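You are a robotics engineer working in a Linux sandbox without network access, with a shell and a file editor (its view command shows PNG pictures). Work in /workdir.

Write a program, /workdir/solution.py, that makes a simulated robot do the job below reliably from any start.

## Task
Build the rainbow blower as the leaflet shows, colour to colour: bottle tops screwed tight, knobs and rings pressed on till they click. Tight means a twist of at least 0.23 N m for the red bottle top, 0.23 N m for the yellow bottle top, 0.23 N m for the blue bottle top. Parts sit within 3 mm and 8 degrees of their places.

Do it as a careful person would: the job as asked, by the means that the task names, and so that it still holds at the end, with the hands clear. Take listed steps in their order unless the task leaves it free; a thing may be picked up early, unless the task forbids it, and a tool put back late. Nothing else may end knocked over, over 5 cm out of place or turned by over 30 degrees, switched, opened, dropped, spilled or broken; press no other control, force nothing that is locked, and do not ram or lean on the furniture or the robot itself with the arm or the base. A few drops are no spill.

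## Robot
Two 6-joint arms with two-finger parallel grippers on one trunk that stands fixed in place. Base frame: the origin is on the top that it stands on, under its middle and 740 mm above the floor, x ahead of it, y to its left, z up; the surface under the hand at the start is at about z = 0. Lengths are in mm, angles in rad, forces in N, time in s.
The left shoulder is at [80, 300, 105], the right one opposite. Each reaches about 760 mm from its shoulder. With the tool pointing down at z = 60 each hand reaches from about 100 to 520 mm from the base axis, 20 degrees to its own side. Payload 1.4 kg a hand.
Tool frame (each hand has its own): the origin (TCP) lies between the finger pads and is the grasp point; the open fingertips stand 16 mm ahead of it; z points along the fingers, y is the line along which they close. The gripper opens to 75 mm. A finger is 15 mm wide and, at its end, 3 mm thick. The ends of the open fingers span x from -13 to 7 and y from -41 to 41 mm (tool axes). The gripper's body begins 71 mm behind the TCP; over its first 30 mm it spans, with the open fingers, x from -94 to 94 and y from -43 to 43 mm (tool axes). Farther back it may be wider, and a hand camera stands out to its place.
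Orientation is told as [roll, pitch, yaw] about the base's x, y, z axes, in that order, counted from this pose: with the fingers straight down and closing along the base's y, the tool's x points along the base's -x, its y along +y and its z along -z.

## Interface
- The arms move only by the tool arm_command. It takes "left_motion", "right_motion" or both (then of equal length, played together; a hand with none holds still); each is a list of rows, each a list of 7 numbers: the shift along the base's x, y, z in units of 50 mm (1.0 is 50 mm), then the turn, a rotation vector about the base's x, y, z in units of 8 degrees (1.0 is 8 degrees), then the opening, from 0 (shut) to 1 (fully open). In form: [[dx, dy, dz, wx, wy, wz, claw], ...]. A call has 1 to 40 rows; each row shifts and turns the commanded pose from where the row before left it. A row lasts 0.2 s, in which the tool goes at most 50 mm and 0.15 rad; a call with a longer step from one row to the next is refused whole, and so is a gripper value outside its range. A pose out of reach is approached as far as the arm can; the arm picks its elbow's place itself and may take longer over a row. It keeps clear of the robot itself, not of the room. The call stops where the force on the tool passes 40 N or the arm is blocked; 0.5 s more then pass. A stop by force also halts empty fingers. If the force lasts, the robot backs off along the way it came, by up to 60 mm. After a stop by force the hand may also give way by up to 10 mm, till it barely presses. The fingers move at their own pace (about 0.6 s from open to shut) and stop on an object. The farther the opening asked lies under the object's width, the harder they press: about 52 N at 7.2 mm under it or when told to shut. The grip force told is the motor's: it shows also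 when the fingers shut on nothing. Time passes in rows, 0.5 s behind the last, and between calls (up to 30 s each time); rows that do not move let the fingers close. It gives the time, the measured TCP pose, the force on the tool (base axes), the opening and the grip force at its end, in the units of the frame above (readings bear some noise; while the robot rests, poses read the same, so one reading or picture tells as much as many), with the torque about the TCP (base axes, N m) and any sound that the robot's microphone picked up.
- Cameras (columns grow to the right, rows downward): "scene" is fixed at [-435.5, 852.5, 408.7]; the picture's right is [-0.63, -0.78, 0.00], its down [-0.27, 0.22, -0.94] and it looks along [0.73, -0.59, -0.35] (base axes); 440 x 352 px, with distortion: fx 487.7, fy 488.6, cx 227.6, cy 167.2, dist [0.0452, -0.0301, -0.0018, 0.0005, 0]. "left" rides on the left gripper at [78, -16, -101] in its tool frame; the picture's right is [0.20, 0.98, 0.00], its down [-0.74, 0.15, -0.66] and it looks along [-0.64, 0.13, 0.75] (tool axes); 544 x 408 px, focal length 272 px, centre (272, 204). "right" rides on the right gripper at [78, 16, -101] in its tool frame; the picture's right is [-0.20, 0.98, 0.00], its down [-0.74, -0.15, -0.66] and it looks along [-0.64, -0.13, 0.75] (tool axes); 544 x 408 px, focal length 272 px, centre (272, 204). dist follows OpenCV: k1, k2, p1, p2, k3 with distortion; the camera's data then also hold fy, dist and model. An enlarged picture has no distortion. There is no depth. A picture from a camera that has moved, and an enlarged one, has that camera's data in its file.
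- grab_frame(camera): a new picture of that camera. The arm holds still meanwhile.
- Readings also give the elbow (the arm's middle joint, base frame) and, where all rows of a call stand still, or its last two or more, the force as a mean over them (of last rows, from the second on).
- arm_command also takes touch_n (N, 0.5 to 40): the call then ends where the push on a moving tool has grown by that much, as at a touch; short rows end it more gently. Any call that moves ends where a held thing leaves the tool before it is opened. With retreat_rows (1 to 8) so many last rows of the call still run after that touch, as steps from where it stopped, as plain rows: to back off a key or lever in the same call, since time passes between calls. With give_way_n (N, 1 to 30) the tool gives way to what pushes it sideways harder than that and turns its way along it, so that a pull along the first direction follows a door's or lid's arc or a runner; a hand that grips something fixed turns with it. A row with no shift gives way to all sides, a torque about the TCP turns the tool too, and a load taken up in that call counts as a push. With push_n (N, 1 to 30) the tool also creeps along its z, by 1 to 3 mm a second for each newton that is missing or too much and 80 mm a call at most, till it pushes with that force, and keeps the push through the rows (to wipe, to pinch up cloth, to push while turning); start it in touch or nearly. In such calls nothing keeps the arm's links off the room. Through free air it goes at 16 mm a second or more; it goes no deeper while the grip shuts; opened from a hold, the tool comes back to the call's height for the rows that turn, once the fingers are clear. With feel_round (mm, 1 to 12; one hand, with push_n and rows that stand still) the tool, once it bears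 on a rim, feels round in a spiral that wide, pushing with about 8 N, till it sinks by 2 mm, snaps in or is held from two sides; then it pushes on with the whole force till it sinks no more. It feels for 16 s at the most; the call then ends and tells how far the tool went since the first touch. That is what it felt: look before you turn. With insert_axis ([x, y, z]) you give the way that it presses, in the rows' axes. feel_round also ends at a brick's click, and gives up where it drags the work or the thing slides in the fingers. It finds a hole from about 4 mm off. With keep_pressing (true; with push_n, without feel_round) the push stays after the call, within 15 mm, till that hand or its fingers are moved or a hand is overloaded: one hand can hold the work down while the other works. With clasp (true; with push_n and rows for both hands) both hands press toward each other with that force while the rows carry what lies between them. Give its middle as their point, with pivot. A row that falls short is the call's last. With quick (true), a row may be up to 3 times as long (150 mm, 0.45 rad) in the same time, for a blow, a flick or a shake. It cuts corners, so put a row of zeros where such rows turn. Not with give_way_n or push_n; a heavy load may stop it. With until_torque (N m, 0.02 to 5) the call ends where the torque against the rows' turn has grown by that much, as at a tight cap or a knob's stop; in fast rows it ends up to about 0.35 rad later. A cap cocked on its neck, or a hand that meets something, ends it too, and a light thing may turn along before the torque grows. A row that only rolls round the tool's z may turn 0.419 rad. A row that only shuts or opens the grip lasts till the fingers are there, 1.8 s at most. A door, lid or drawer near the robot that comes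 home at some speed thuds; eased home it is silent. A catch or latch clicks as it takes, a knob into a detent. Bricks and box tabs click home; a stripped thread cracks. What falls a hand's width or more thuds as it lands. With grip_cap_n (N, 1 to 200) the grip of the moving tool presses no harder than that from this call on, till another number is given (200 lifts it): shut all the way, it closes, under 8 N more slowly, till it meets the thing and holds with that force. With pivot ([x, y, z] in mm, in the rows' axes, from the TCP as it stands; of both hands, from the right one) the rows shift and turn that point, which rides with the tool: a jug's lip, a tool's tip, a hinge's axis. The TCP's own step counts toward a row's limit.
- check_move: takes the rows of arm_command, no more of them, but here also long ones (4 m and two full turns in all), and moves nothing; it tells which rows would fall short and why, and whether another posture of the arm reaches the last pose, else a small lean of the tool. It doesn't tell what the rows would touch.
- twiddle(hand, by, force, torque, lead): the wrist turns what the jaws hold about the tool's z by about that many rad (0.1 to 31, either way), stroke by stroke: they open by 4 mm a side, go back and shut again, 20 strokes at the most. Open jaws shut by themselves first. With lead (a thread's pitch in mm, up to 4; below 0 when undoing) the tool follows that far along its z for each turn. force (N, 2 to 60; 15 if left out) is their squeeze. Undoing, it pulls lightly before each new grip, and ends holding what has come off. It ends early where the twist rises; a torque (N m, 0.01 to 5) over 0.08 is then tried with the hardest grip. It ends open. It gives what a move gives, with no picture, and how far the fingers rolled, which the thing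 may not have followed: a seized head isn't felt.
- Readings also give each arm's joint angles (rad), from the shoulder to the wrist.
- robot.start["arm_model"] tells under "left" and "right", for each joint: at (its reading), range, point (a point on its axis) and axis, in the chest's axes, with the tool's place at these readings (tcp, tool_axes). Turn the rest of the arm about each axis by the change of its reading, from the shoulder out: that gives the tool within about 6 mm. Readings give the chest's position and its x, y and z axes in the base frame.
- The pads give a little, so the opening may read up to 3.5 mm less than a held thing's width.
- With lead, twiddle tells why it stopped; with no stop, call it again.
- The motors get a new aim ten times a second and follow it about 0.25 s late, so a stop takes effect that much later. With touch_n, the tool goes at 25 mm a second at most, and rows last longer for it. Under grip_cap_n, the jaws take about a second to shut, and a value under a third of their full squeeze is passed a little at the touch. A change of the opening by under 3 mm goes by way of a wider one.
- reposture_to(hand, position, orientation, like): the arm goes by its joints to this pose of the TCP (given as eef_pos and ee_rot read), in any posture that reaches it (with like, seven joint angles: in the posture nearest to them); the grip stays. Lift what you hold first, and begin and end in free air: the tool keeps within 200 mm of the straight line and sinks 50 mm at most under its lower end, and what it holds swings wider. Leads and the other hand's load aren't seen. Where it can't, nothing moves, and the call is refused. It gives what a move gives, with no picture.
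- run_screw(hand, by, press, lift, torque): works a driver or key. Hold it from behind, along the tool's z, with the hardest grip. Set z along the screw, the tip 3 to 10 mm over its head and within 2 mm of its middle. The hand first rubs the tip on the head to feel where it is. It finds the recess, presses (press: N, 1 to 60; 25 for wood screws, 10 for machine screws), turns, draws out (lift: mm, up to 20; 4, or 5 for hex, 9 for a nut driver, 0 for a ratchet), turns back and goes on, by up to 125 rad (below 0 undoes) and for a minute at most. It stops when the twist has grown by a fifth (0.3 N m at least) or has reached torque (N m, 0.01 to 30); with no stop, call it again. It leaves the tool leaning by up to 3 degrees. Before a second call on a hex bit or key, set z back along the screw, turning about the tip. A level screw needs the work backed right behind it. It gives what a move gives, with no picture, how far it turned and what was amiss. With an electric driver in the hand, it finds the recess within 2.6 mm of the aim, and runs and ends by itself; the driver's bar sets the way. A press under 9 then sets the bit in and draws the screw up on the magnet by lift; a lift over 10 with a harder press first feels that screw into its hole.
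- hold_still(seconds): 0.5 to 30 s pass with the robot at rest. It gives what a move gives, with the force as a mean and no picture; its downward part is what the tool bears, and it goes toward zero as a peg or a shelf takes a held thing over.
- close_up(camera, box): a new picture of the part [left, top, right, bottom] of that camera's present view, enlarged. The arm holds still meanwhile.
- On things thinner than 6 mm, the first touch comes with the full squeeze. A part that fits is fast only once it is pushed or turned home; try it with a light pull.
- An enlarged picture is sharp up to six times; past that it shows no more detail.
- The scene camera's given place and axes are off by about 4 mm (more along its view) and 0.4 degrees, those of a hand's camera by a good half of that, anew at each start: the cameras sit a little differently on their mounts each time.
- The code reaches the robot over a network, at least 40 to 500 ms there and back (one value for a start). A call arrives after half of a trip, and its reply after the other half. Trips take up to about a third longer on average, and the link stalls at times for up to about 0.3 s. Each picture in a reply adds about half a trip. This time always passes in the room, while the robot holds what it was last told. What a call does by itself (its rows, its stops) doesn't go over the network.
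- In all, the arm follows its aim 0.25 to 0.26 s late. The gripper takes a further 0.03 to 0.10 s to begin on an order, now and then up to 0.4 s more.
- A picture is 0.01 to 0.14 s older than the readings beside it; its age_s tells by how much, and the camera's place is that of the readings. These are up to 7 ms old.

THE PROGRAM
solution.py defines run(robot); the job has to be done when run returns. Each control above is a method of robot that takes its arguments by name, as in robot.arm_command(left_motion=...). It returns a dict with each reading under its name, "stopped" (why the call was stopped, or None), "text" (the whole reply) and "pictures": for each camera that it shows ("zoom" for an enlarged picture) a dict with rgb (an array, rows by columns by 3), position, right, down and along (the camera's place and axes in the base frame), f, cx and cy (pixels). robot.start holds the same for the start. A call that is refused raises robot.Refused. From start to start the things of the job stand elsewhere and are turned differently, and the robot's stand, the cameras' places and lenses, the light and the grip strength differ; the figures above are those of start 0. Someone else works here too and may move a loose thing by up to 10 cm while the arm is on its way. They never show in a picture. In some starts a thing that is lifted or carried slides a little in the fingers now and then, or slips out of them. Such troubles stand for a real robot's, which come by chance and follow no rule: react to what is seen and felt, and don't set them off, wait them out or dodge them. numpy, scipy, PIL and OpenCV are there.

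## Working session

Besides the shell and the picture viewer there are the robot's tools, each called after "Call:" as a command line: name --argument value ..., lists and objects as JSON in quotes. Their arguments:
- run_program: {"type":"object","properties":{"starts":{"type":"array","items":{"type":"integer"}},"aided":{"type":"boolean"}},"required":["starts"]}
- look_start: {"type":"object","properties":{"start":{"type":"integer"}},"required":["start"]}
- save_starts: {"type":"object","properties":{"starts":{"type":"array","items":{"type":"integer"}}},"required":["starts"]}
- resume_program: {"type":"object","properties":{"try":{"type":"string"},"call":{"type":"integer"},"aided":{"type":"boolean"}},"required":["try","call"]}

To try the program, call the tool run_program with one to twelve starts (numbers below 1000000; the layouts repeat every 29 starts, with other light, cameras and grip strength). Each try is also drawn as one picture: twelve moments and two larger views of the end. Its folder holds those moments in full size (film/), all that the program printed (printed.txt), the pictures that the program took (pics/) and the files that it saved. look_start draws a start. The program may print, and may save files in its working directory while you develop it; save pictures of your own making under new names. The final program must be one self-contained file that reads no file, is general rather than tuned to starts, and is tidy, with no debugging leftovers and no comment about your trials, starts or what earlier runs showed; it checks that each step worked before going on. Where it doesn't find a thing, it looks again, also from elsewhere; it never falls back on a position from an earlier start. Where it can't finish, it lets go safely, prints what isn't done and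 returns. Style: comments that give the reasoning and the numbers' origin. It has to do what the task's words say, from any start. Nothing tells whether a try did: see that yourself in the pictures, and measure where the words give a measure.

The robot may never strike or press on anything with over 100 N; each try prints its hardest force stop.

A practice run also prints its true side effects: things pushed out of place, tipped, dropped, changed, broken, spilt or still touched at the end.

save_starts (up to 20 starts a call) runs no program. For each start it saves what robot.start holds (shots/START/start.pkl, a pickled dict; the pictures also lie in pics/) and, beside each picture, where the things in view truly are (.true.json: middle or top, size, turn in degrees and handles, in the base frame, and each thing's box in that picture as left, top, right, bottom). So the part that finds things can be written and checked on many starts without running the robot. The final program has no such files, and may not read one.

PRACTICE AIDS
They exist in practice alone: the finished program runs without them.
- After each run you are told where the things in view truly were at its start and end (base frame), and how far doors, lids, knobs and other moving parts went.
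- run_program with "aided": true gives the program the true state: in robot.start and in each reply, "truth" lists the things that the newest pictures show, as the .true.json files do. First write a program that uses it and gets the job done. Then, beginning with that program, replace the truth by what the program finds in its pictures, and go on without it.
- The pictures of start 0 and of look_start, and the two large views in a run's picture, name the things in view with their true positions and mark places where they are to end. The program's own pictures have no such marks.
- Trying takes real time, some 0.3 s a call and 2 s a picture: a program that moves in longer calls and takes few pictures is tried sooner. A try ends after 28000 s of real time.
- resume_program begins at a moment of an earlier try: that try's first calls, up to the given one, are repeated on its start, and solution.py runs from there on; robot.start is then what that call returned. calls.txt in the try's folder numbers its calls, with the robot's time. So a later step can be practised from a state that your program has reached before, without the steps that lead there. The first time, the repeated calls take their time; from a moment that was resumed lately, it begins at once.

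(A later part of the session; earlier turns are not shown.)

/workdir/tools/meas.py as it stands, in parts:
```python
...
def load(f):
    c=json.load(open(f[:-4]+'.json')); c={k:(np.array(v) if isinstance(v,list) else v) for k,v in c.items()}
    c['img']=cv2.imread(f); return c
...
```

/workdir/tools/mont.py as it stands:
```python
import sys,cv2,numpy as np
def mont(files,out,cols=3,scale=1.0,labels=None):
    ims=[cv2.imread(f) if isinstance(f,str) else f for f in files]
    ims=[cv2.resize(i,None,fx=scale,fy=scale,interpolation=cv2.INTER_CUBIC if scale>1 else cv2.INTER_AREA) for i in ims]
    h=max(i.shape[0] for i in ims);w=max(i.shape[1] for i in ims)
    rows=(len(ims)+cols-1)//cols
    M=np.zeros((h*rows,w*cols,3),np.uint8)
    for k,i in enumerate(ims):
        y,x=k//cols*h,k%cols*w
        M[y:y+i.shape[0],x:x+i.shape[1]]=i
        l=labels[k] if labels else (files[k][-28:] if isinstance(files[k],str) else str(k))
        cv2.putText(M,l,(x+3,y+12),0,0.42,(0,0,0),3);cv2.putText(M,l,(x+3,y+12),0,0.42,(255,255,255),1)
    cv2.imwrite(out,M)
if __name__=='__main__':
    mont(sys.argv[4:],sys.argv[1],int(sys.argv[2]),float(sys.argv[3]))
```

Call:
run_program --starts '[6]'

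```text
start 6: the program ran to its end; ended at 136 s after 136 calls; force stops 0; side effects: none; picture: runs/007_start6/film.png
truly, at the start (base frame, mm): air box middle [326.0, 100.0, 23.0], turned -88.0 degrees; check valve middle [508.0, 53.0, 14.0], turned 173.0 degrees; red terry pad middle [403.0, -281.0, 7.0], turned 20.0 degrees; check valve middle [318.0, 334.0, 14.0], turned 95.0 degrees; yellow terry pad middle [410.0, -139.0, 7.0], turned -167.0 degrees; check valve middle [266.0, 308.0, 14.0], turned -153.0 degrees; blue terry pad middle [177.0, -178.0, 7.0], turned -22.0 degrees; red tap knob middle [406.0, -201.0, 10.0], turned 1.0 degrees; red bottle top middle [134.0, -67.0, 42.0], turned 35.0 degrees; red clamp ring middle [305.0, 486.0, 11.0], turned 88.0 degrees; yellow tap knob middle [479.0, -176.0, 10.0], turned 136.0 degrees; yellow bottle top middle [314.0, -287.0, 42.0], turned -155.0 degrees; yellow clamp ring middle [204.0, 159.0, 11.0], turned -81.0 degrees; blue tap knob middle [276.0, -169.0, 10.0], turned -154.0 degrees; blue bottle top middle [491.0, 237.0, 42.0], turned -69.0 degrees; blue clamp ring middle [393.0, 375.0, 11.0], turned 13.0 degrees
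truly, at the end (base frame, mm): air box middle [326.0, 100.0, 23.0], turned -88.0 degrees; check valve middle [508.0, 53.0, 14.0], turned 173.0 degrees; red terry pad middle [403.0, -281.0, 7.0], turned 20.0 degrees; yellow terry pad middle [410.0, -139.0, 7.0], turned -167.0 degrees; blue terry pad middle [177.0, -178.0, 7.0], turned -22.0 degrees; red tap knob middle [406.0, -201.0, 10.0], turned 1.0 degrees; red bottle top middle [134.0, -67.0, 42.0], turned 35.0 degrees; red clamp ring middle [305.0, 486.0, 11.0], turned 88.0 degrees; yellow tap knob middle [479.0, -176.0, 10.0], turned 136.0 degrees; yellow bottle top middle [314.0, -287.0, 42.0], turned -155.0 degrees; yellow clamp ring middle [204.0, 159.0, 11.0], turned -81.0 degrees; blue tap knob middle [276.0, -169.0, 10.0], turned -154.0 degrees; blue bottle top middle [491.0, 237.0, 42.0], turned -69.0 degrees; blue clamp ring middle [393.0, 375.0, 11.0], turned 13.0 degrees; bottle top holder middle [445.0, 50.0, 11.0], turned -90.0 degrees; leaflet middle [667.0, 103.0, 133.0], turned -95.0 degrees
```

```bash
cd /workdir; d=$(ls -d runs/*|tail -1); ls $d; cut -c1-260 $d/printed.txt; python3 tools/mont.py view/a.png 4 0.7 $d/pics/0{01..12}_left.png
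```

```text
calls.txt
film
film.png
log.jsonl
pics
printed.txt
solution.py
1 0 0 p [337.  150.  126.5] err [-3.   0.  -3.5] [0.1 1.  0.2] F [0.3, 0.3, 0.2] T [-0.04, -0.01, -0.01] open 75.2 0.1 
3 50 0 p [339.3 148.5 129.2] err [-0.7 -1.5 -0.8] [ 0.   0.2 -0.6] F [2.7, -2.0, 1.0] T [0.02, 0.03, 0.0] open 75.2 0.1 
5 -50 0 p [341.3 151.2 128.4] err [ 1.3  1.2 -1.6] [0.2 0.5 0.7] F [2.7, -1.7, 1.8] T [0.0, -0.04, 0.01] open 75.2 0.0 
7 0 20 p [339.4 148.8 129.1] err [-0.6 -1.2 -0.9] [-0.1  0.6 -0.7] F [1.7, -1.7, 1.5] T [-0.01, 0.05, -0.02] open 75.2 0.0 
9 95 0 p [339.8 151.  130.6] err [-0.2  1.   0.6] [ 0.2 -0.6 -0.7] F [-1.6, 0.3, -1.8] T [0.02, -0.05, -0.02] open 75.2 0.0 
11 0 0 p [343.3 111.5  93.1] err [-1.7  1.5  3.1] [-0.2 -0.3  0.5] F [-0.8, 0.8, -0.3] T [0.03, 0.04, 0.02] open 75.2 0.0 
13 50 0 p [344.  108.8  87.3] err [-1.  -1.2 -2.7] [ 0.2  0.4 -0.6] F [2.6, -0.9, 1.3] T [0.0, 0.03, -0.06] open 75.2 0.0 
15 -50 0 p [345.  110.7  87.2] err [ 0.   0.7 -2.8] [0.5 0.8 0.4] F [2.1, -1.9, 0.1] T [0.05, 0.01, 0.04] open 75.2 0.0 
17 0 20 p [342.4 108.4  87.4] err [-2.6 -1.6 -2.6] [-0.1  0.5 -0.8] F [1.4, -1.5, 0.3] T [-0.03, 0.04, 0.0] open 75.2 0.0 
19 0 0 p [288.8 110.9  80.2] err [-1.2  0.9  0.2] [-0.4 -0.  -0. ] F [-2.7, 2.3, -0.9] T [-0.02, 0.01, 0.0] open 75.2 0.1 
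21 50 0 p [289.4 108.3  78.7] err [-0.6 -1.7 -1.3] [-0.   0.3 -0.9] F [2.5, -2.5, 0.5] T [0.03, 0.01, -0.01] open 75.2 0.0 
23 -50 0 p [289.9 110.5  78.1] err [-0.1  0.5 -1.9] [0.2 0.5 0.4] F [1.8, -0.1, -0.6] T [-0.01, 0.04, -0.01] open 75.2 0.1 
25 0 20 p [287.9 108.1  80. ] err [-2.1 -1.9  0. ] [ 0.1  0.3 -1.1] F [1.2, -1.2, 1.9] T [-0.01, 0.01, -0.03] open 75.2 0.1 
27 0 0 p [347.3 198.9 120.8] err [-2.7 -1.1  0.8] [-0.4 -0.  -0.7] F [-1.9, 0.8, -1.3] T [-0.02, -0.03, 0.0] open 75.2 0.0 
29 50 0 p [349.6 198.7 117.8] err [-0.4 -1.3 -2.2] [-0.1  0.1 -0.7] F [3.4, -1.4, 1.2] T [0.02, 0.06, -0.02] open 75.2 0.0 
31 -50 0 p [350.  200.2 117.5] err [ 0.   0.2 -2.5] [-0.   0.4  0.3] F [2.2, -1.0, -0.2] T [0.0, 0.04, 0.04] open 75.2 0.0 
33 0 20 p [348.5 197.6 118.8] err [-1.5 -2.4 -1.2] [-0.   0.4 -1. ] F [1.4, -0.7, 0.9] T [0.03, 0.03, -0.02] open 75.2 0.0 
35 95 0 p [348.9 200.4 120.3] err [-1.1  0.4  0.3] [ 0.3 -0.5 -0.7] F [-0.4, 0.0, -0.9] T [0.02, 0.0, 0.01] open 75.2 0.2 
37 0 0 p [329.7  21.3 110.3] err [-0.3  1.3  0.3] [-0.4 -0.2  0.3] F [-1.6, 1.0, 0.9] T [0.01, 0.02, 0.02] open 75.2 0.1 
39 50 0 p [329.5  19.1 105. ] err [-0.5 -0.9 -5. ] [ 0.4  0.5 -1. ] F [2.3, -2.9, 0.6] T [0.01, -0.03, -0.03] open 75.2 0.0 
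41 -50 0 p [329.8  20.8 105.2] err [-0.2  0.8 -4.8] [0.6 0.5 0.1] F [3.5, -1.9, 2.1] T [0.03, 0.0, 0.02] open 75.2 0.0 
43 0 20 p [327.2  18.  106.6] err [-2.8 -2.  -3.4] [ 0.5  0.4 -1. ] F [2.3, -2.4, 1.9] T [0.03, 0.04, -0.03] open 75.2 0.1 
45 95 0 p [329.1  19.1 109.6] err [-0.9 -0.9 -0.4] [ 0.  -0.6 -0.9] F [0.3, -1.1, 0.3] T [0.01, 0.01, 0.01] open 75.2 0.0 
47 0 0 p [377.9 117.8 120. ] err [-2.1 -2.2  0. ] [-0.  -0.3 -0.4] F [-0.8, 0.7, -0.7] T [-0.04, 0.0, 0.03] open 75.2 0.1 
49 50 0 p [379.3 117.9 115.2] err [-0.7 -2.1 -4.8] [ 0.3  0.7 -1.3] F [2.8, -1.4, 0.1] T [-0.02, -0.02, 0.03] open 75.2 0.0 
51 -50 0 p [380.8 120.1 115.6] err [ 0.8  0.1 -4.4] [0.4 0.7 0.2] F [3.7, -2.1, 0.6] T [0.03, 0.01, 0.02] open 75.2 0.1 
53 0 20 p [379.7 117.9 117.4] err [-0.3 -2.1 -2.6] [ 0.2  0.5 -1.3] F [1.8, -1.9, 0.7] T [-0.02, 0.05, 0.0] open 75.2 0.1 
55 95 0 p [379.1 119.9 119.9] err [-0.9 -0.1 -0.1] [ 0.1 -0.5 -1.5] F [-3.0, 0.3, -2.2] T [0.0, -0.03, -0.03] open 75.2 0.1 
57  p [330.6 130.   96.3] err [ 0.6  0.  -3.7] [ 0.4  0.7 -0.1] F [3.3, -1.3, 1.0] T [0.01, 0.0, 0.02] open 75.2 0.1 
59 step0 1 p [330.6 130.1  96.3] err [-0.4  0.1 -3.7] [ 0.5  0.7 -0.2] F [1.4, -0.3, 0.2] T [-0.01, 0.01, 0.04] open 75.2 0.1 
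61 step0 1 p [330.7 130.4  96.3] err [-1.3  0.4 -3.7] [ 0.5  0.7 -0.2] F [1.2, -0.3, -0.9] T [0.07, 0.02, 0.03] open 75.2 0.0 
63 step0 1 p [331.2 130.8  96.8] err [-1.8  0.8 -3.2] [ 0.4  0.7 -0.3] F [-1.4, 0.4, -1.0] T [0.02, 0.01, 0.06] open 75.2 0.2 
65 step0 2 p [333.3 130.3  98.4] err [-1.7  0.3 -1.6] [ 0.2  0.3 -0.4] F [-1.6, 0.4, -0.5] T [0.02, -0.04, 0.01] open 75.2 0.1 
67 step0 2 p [335.3 130.1  99.9] err [-1.7  0.1 -0.1] [ 0.1  0.1 -0.5] F [-3.3, 0.9, -0.9] T [-0.01, -0.03, 0.06] open 75.2 0.1 
69 step0 -1 p [335.3 129.9 100. ] err [-0.7 -0.1  0. ] [ 0.   0.  -0.5] F [-0.8, -0.2, -0.7] T [0.03, -0.02, 0.04] open 75.2 0.1 
71 step0 -1 p [335.4 130.  100. ] err [0.4 0.  0. ] [ 0.   0.  -0.5] F [-0.1, -0.4, 0.9] T [0.04, 0.0, 0.06] open 75.2 0.1 
73 step0 -1 p [335.2 129.7 100. ] err [ 1.2 -0.3  0. ] [ 0.   0.  -0.6] F [0.3, -1.6, -0.1] T [-0.01, 0.03, -0.01] open 75.2 0.0 
75 step0 -2 p [333.8 130.1  99.1] err [ 1.8  0.1 -0.9] [ 0.2  0.2 -0.6] F [1.4, -1.2, 1.2] T [0.03, 0.02, 0.05] open 75.2 0.0 
77 step0 -2 p [330.8 130.9  96.5] err [ 0.8  0.9 -3.5] [ 0.3  0.5 -0.7] F [0.5, -0.7, 0.2] T [0.01, -0.02, -0.03] open 75.2 0.1 
79 step0 -2 p [329.7 131.5  96.4] err [ 1.7  1.5 -3.6] [ 0.3  0.4 -0.8] F [2.9, -0.5, 1.1] T [-0.02, 0.01, -0.01] open 75.2 0.1 
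81 step0 -2 p [328.2 131.   96.7] err [ 2.2  1.  -3.3] [ 0.3  0.4 -0.8] F [3.6, -0.3, 0.4] T [0.01, -0.01, -0.03] open 75.2 0.1 
83 step0 4 p [329.1 131.7  96.7] err [-0.9  1.7 -3.3] [ 0.3  0.4 -0.7] F [-1.7, 0.4, -1.4] T [-0.01, -0.03, 0.01] open 75.2 0.0 
85 step1 1 p [329.3 131.6  96.7] err [-0.7  0.6 -3.3] [ 0.3  0.4 -0.7] F [1.6, -0.3, 0.1] T [-0.04, 0.0, 0.04] open 75.2 0.1 
87 step1 1 p [329.8 132.4  96.7] err [-0.2  0.4 -3.3] [ 0.3  0.4 -0.6] F [-0.1, -0.2, -0.5] T [0.01, 0.01, 0.01] open 75.2 0.0 
89 step1 1 p [329.9 132.6  96.7] err [-0.1 -0.4 -3.3] [ 0.3  0.4 -0.6] F [1.4, -0.8, 0.2] T [0.01, -0.01, 0.02] open 75.2 0.2 
91 step1 2 p [329.7 134.1  96.6] err [-0.3 -0.9 -3.4] [ 0.3  0.4 -0.6] F [1.4, -1.5, 0.8] T [0.03, 0.0, 0.01] open 75.2 0.1 
93 step1 2 p [330.3 136.2  96.7] err [ 0.3 -0.8 -3.3] [ 0.3  0.4 -0.6] F [2.9, -2.6, 0.8] T [0.05, -0.01, 0.08] open 75.2 0.2 
95 step1 -1 p [330.1 136.1  96.8] err [ 0.1  0.1 -3.2] [ 0.3  0.5 -0.6] F [0.7, -0.4, 1.6] T [0.04, 0.0, 0.01] open 75.2 0.1 
97 step1 -1 p [330.  136.   96.8] err [ 0.   1.  -3.2] [ 0.3  0.5 -0.6] F [1.3, -0.7, 0.2] T [-0.02, -0.02, 0.03] open 75.2 0.0 
99 step1 -1 p [329.9 135.5  96.6] err [-0.1  1.5 -3.4] [ 0.3  0.5 -0.7] F [0.2, 1.0, -1.0] T [0.03, -0.02, 0.02] open 75.2 0.1 
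101 step1 -2 p [329.6 134.7  96.8] err [-0.4  2.7 -3.2] [ 0.3  0.5 -0.8] F [-1.0, 1.1, -1.2] T [0.04, -0.02, -0.02] open 75.2 0.0 
103 step1 -2 p [328.7 132.7  96.6] err [-1.3  2.7 -3.4] [ 0.2  0.4 -0.8] F [-1.7, 2.1, -1.1] T [0.01, 0.02, -0.04] open 75.2 0.0 
105 step1 -2 p [329.7 129.4  98.8] err [-0.3  1.4 -1.2] [ 0.   0.  -0.9] F [-2.1, 1.8, -1.1] T [-0.01, 0.0, -0.05] open 75.2 0.1 
107 step1 -2 p [330.1 127.4  99.6] err [ 0.1  1.4 -0.4] [-0.2 -0.2 -0.9] F [-2.5, 2.2, -1.0] T [0.01, -0.05, -0.03] open 75.2 0.0 
109 step1 4 p [330.8 128.8  99.6] err [ 0.8 -1.2 -0.4] [-0.1 -0.1 -0.7] F [1.7, -0.6, 1.2] T [-0.01, 0.06, 0.0] open 75.2 0.1 
111 step2 1 p [330.7 129.1  99.6] err [ 0.7 -0.9 -1.4] [-0.1 -0.1 -0.7] F [-0.6, -0.4, 1.0] T [-0.01, -0.01, 0.04] open 75.2 0.0 
113 step2 1 p [330.1 129.6  99.9] err [ 0.1 -0.4 -2.1] [ 0.   0.  -0.7] F [-1.7, 0.4, -1.1] T [0.0, -0.01, 0.03] open 75.2 0.1 
115 step2 1 p [329.4 129.7 100.3] err [-0.6 -0.3 -2.7] [ 0.1  0.1 -0.7] F [-0.7, 0.7, -1.1] T [0.03, -0.04, -0.01] open 75.2 0.1 
117 step2 2 p [329.3 129.8 101.5] err [-0.7 -0.2 -3.5] [ 0.1  0.2 -0.7] F [-1.0, 1.6, -0.7] T [0.0, -0.02, -0.02] open 75.2 0.0 
119 step2 2 p [329.7 129.9 103.9] err [-0.3 -0.1 -3.1] [ 0.1  0.1 -0.6] F [-2.2, 0.1, -2.3] T [0.03, -0.02, 0.02] open 75.2 0.1 
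121 step2 -1 p [329.9 129.9 103.9] err [-0.1 -0.1 -2.1] [ 0.1  0.1 -0.6] F [-0.9, 0.4, -0.7] T [0.01, -0.01, 0.03] open 75.2 0.0 
123 step2 -1 p [330.1 129.7 103.8] err [ 0.1 -0.3 -1.2] [ 0.   0.  -0.7] F [0.6, -0.8, 0.7] T [-0.01, 0.01, 0.01] open 75.2 0.1 
125 step2 -1 p [330.5 129.3 103.6] err [ 0.5 -0.7 -0.4] [-0.1 -0.1 -0.7] F [0.8, -0.4, 0.9] T [0.0, 0.02, 0.02] open 75.2 0.2 
127 step2 -2 p [330.5 129.4 102.2] err [ 0.5 -0.6  0.2] [ 0.   0.  -0.6] F [0.3, 0.3, 0.6] T [0.02, 0.03, 0.01] open 75.2 0.0 
129 step2 -2 p [330.6 129.1 101.1] err [ 0.6 -0.9  1.1] [-0.1 -0.1 -0.7] F [1.5, -1.1, 0.0] T [0.03, -0.01, 0.03] open 75.2 0.1 
131 step2 -2 p [330.4 129.3  99.2] err [ 0.4 -0.7  1.2] [-0.1 -0.1 -0.7] F [0.5, -0.4, 0.5] T [-0.02, 0.0, 0.0] open 75.2 0.1 
133 step2 -2 p [330.5 129.3  97.4] err [ 0.5 -0.7  1.4] [-0.1 -0.2 -0.7] F [1.7, -0.7, 0.3] T [0.0, 0.01, 0.02] open 75.2 0.1 
135 step2 4 p [329.5 129.7  97.5] err [-0.5 -0.3 -2.5] [ 0.   0.  -0.7] F [-0.2, -0.8, -0.3] T [0.01, -0.01, 0.03] open 75.2 0.1 
done                                                                                                                                                                                                                                                                [ WARN:0@0.012] global loadsave.cpp:275 findDecoder imread_('runs/007_start6/pics/001_left.png'): can't open/read file: check file path/integrity
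[ WARN:0@0.020] global loadsave.cpp:275 findDecoder imread_('runs/007_start6/pics/003_left.png'): can't open/read file: check file path/integrity
[ WARN:0@0.027] global loadsave.cpp:275 findDecoder imread_('runs/007_start6/pics/005_left.png'): can't open/read file: check file path/integrity
[ WARN:0@0.027] global loadsave.cpp:275 findDecoder imread_('runs/007_start6/pics/006_left.png'): can't open/read file: check file path/integrity
[ WARN:0@0.033] global loadsave.cpp:275 findDecoder imread_('runs/007_start6/pics/008_left.png'): can't open/read file: check file path/integrity
[ WARN:0@0.040] global loadsave.cpp:275 findDecoder imread_('runs/007_start6/pics/010_left.png'): can't open/read file: check file path/integrity
[ WARN:0@0.040] global loadsave.cpp:275 findDecoder imread_('runs/007_start6/pics/011_left.png'): can't open/read file: check file path/integrity
Traceback (most recent call last):
  File "/workdir/tools/mont.py", line 15, in <module>
    mont(sys.argv[4:],sys.argv[1],int(sys.argv[2]),float(sys.argv[3]))
    ~~~~^^^^^^^^^^^^^^^^^^^^^^^^^^^^^^^^^^^^^^^^^^^^^^^^^^^^^^^^^^^^^^
  File "/workdir/tools/mont.py", line 4, in mont
    ims=[cv2.resize(i,None,fx=scale,fy=scale,interpolation=cv2.INTER_CUBIC if scale>1 else cv2.INTER_AREA) for i in ims]
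         ~~~~~~~~~~^^^^^^^^^^^^^^^^^^^^^^^^^^^^^^^^^^^^^^^^^^^^^^^^^^^^^^^^^^^^^^^^^^^^^^^^^^^^^^^^^^^^^^^
cv2.error: OpenCV(4.12.0) /io/opencv/modules/imgproc/src/resize.cpp:4208: error: (-215:Assertion failed) !ssize.empty() in function 'resize'
```

View /workdir/view/a.png

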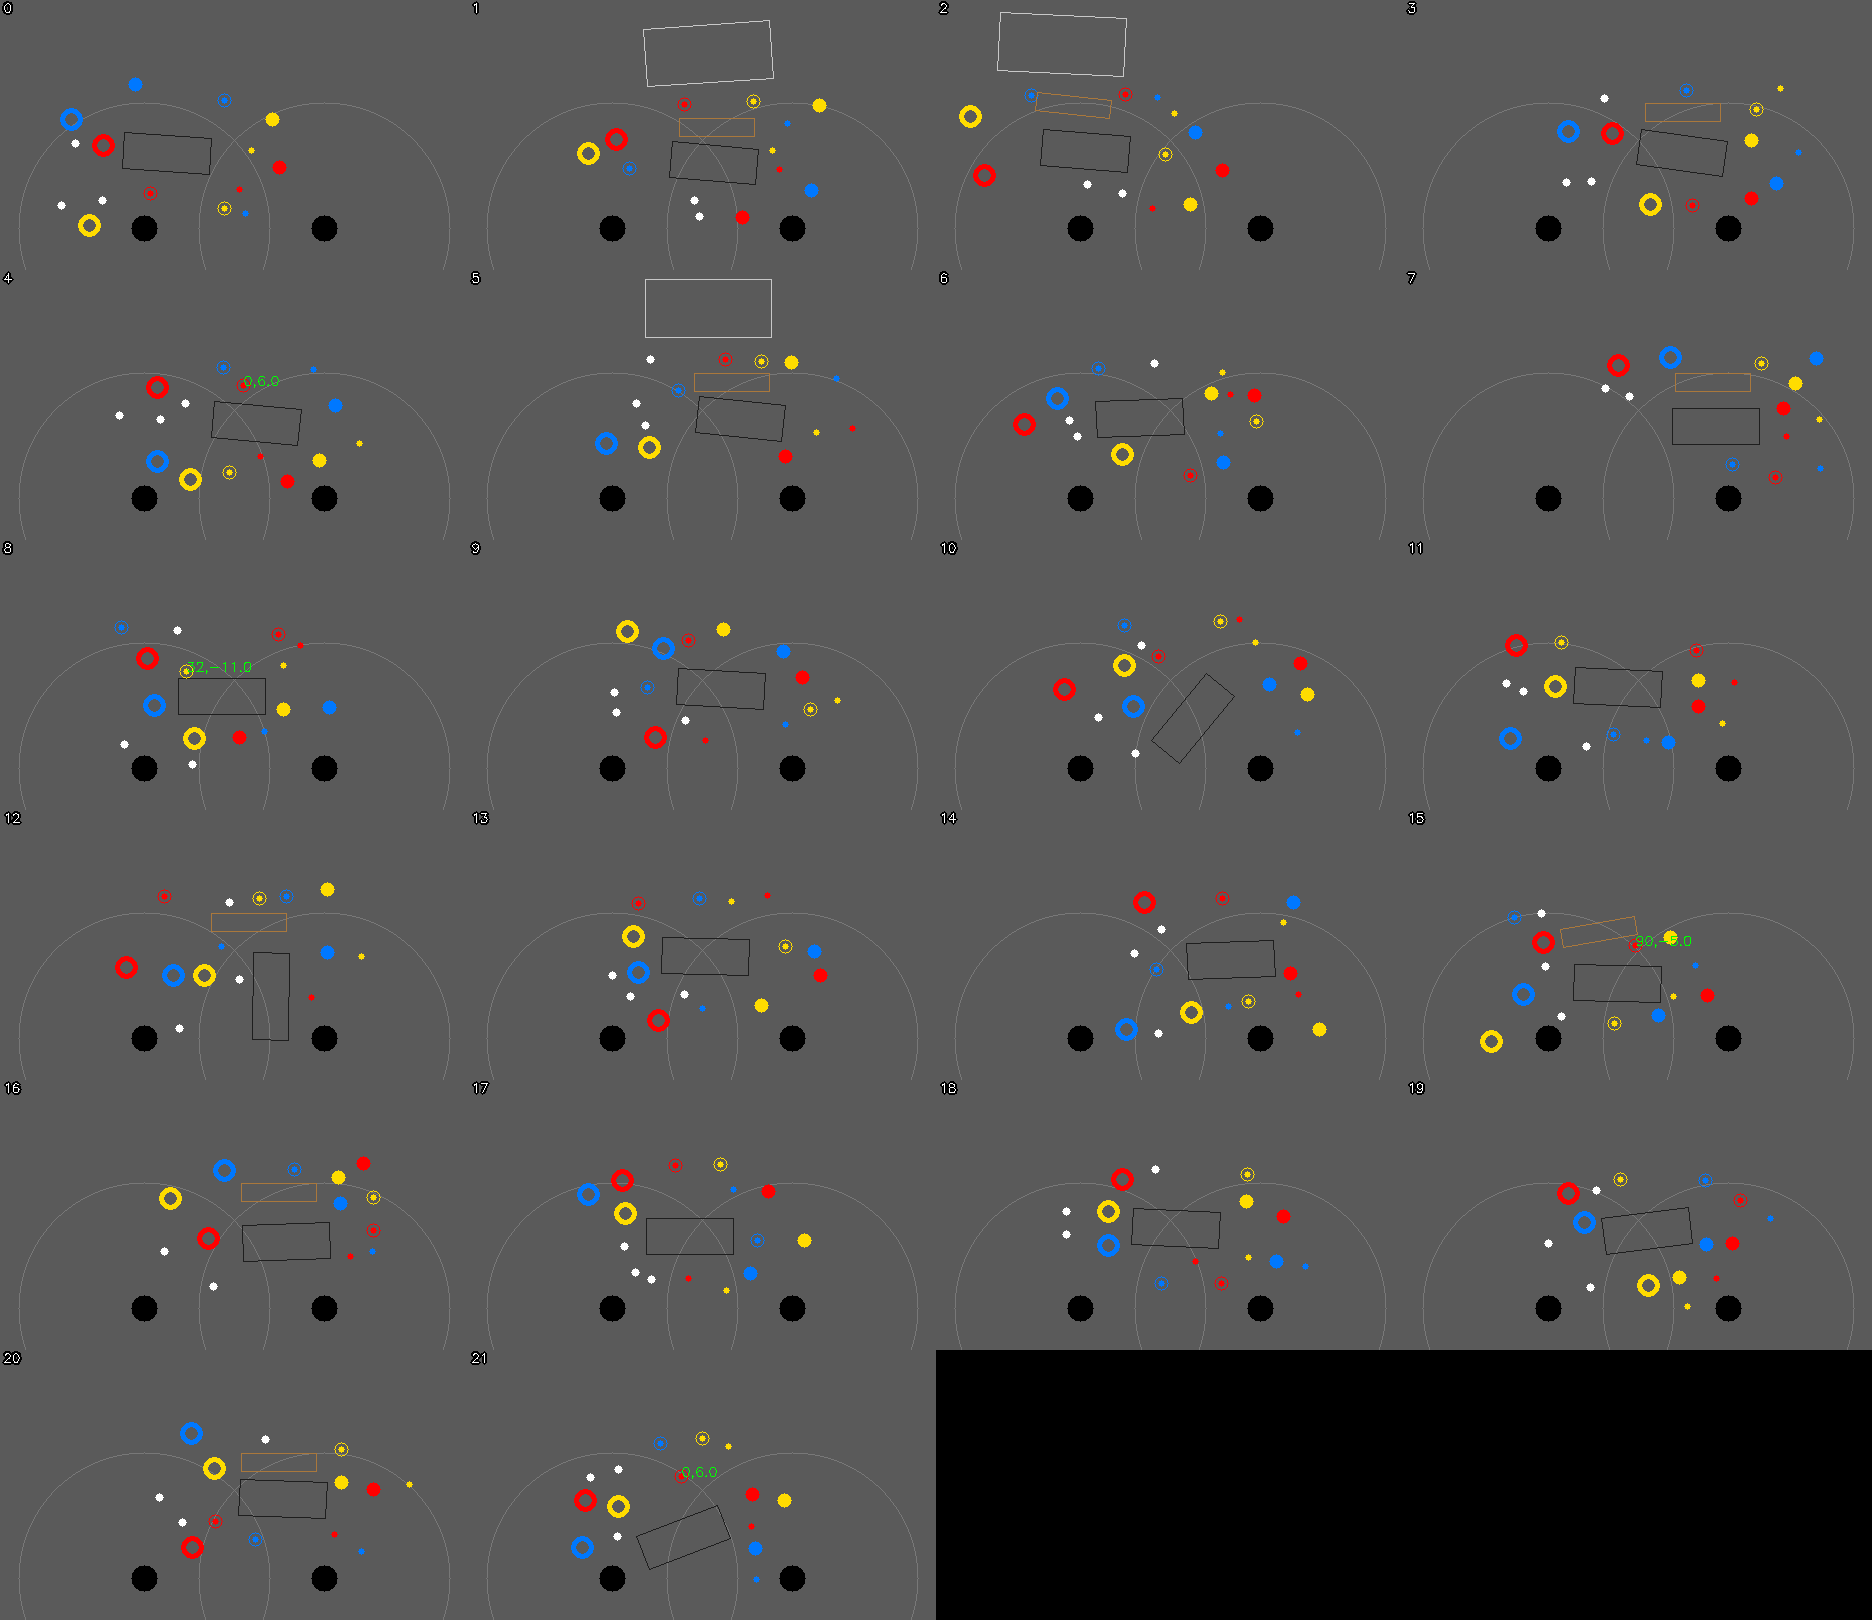

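```bash
cd /workdir; d=runs/007_start6; ls $d/pics/*.png | wc -l; python3 - <<'E'
import json
L=[json.loads(l) for l in open('/workdir/runs/007_start6/log.jsonl')]
import numpy as np
for c in('arm_command','grab_frame'): print(c,np.mean([l['real'] for l in L if l['call']==c]))
print(L[1]['text'])
E
python3 tools/mont.py view/a.png 4 0.6 $(ls $d/pics/*_left.png | sed -n 2,13p); df -h /workdir | tail -1; which gcc g++ cc
```

```text
71
arm_command 1.1099888647303862
grab_frame 0.8008111084208769
taken
/dev/vda        252G  1.5G   80G   2% /which: no gcc in (/usr/local/sbin:/usr/local/bin:/usr/sbin:/usr/bin:/sbin:/bin)
which: no g++ in (/usr/local/sbin:/usr/local/bin:/usr/sbin:/usr/bin:/sbin:/bin)
which: no cc in (/usr/local/sbin:/usr/local/bin:/usr/sbin:/usr/bin:/sbin:/bin)
```

View /workdir/view/a.png

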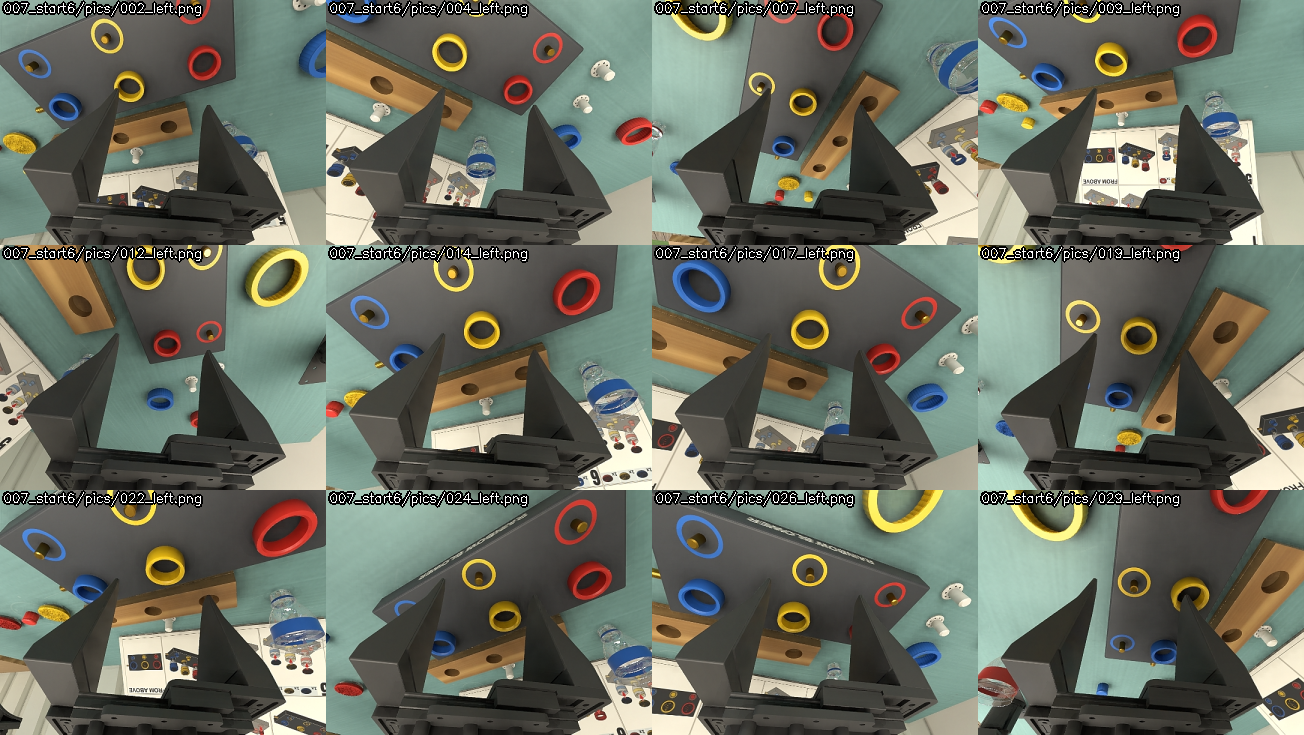

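```bash
cd /workdir; cat > /tmp/c.py <<'E'
import cv2,numpy as np,pickle
H=np.zeros((400,400))
for s in range(22):
    d=pickle.load(open(f'shots/{s}/start.pkl','rb'))
    out=[]
    for c in('left','right'):
        p=d['pictures'][c];im=cv2.GaussianBlur(p['rgb'].astype(np.float32),(0,0),1)+6
        a=np.log(im[...,0]/im[...,1]);b=np.log(im[...,2]/im[...,1])
        m=(a[:200]<np.median(a[:200])+.05)&(abs(b[:200]-np.median(b[:200]))<.08)
        a0,b0=np.median(a[:200][m]),np.median(b[:200][m])
        f=(slice(375,400),slice(230,330))
        out.append(f"{c} f={p['f']:.0f} mat {a0:.2f} {b0:.2f} G={np.median(im[:200,:,1][m]):.0f} body {np.median(a[f]):.2f} {np.median(b[f]):.2f} {np.median(im[f][...,1]):.0f}")
        H+=np.histogram2d((b-b0)[:260].ravel(),(a-a0)[:260].ravel(),400,[[-2.4,1.6],[-1.6,2.4]])[0]
    if s%2==0:print(s,*out)
im=cv2.applyColorMap(np.uint8(np.clip(np.log1p(H)*35,0,255)),cv2.COLORMAP_INFERNO)
im=cv2.resize(im,None,fx=2,fy=2)
for k in np.arange(-2,2.4,.5):
    cv2.putText(im,f'{k:.1f}',(int((k+1.6)*200)-10,12),0,.4,(255,255,255));cv2.putText(im,f'{k:.1f}',(2,int((k+2.4)*200)+4),0,.4,(255,255,255))
    for j in np.arange(-2,2.4,.5): cv2.circle(im,(int((k+1.6)*200),int((j+2.4)*200)),1,(0,255,0),-1)
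cv2.imwrite('view/a.png',im)
E
python3 /tmp/c.py
```

```text
0 left f=272 mat -0.15 -0.09 G=105 body 0.03 -0.08 52 right f=272 mat -0.18 -0.07 G=135 body 0.00 -0.07 39
2 left f=272 mat -0.25 -0.02 G=140 body 0.01 -0.01 60 right f=272 mat -0.25 -0.05 G=151 body 0.00 -0.04 67
4 left f=272 mat -0.23 -0.04 G=122 body 0.02 -0.04 48 right f=272 mat -0.23 -0.03 G=139 body 0.03 -0.03 40
6 left f=272 mat -0.22 -0.08 G=148 body 0.03 -0.09 55 right f=272 mat -0.22 -0.05 G=140 body -0.03 -0.03 54
8 left f=272 mat -0.24 -0.07 G=159 body -0.04 -0.07 57 right f=272 mat -0.23 -0.08 G=119 body -0.02 -0.07 44
10 left f=272 mat -0.26 -0.11 G=114 body -0.06 -0.08 45 right f=272 mat -0.20 -0.09 G=137 body -0.02 -0.06 52
12 left f=272 mat -0.17 -0.12 G=111 body 0.10 -0.12 30 right f=272 mat -0.16 -0.11 G=149 body 0.09 -0.11 52
14 left f=272 mat -0.19 -0.15 G=140 body 0.01 -0.12 51 right f=272 mat -0.17 -0.13 G=155 body 0.07 -0.12 59
16 left f=272 mat -0.24 -0.06 G=118 body 0.03 -0.05 40 right f=272 mat -0.25 -0.03 G=141 body 0.01 -0.03 52
18 left f=272 mat -0.19 -0.07 G=121 body -0.03 -0.05 31 right f=272 mat -0.18 -0.07 G=149 body 0.04 -0.07 47
20 left f=272 mat -0.21 -0.05 G=153 body 0.05 -0.04 56 right f=272 mat -0.18 -0.08 G=146 body 0.02 -0.07 60
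```

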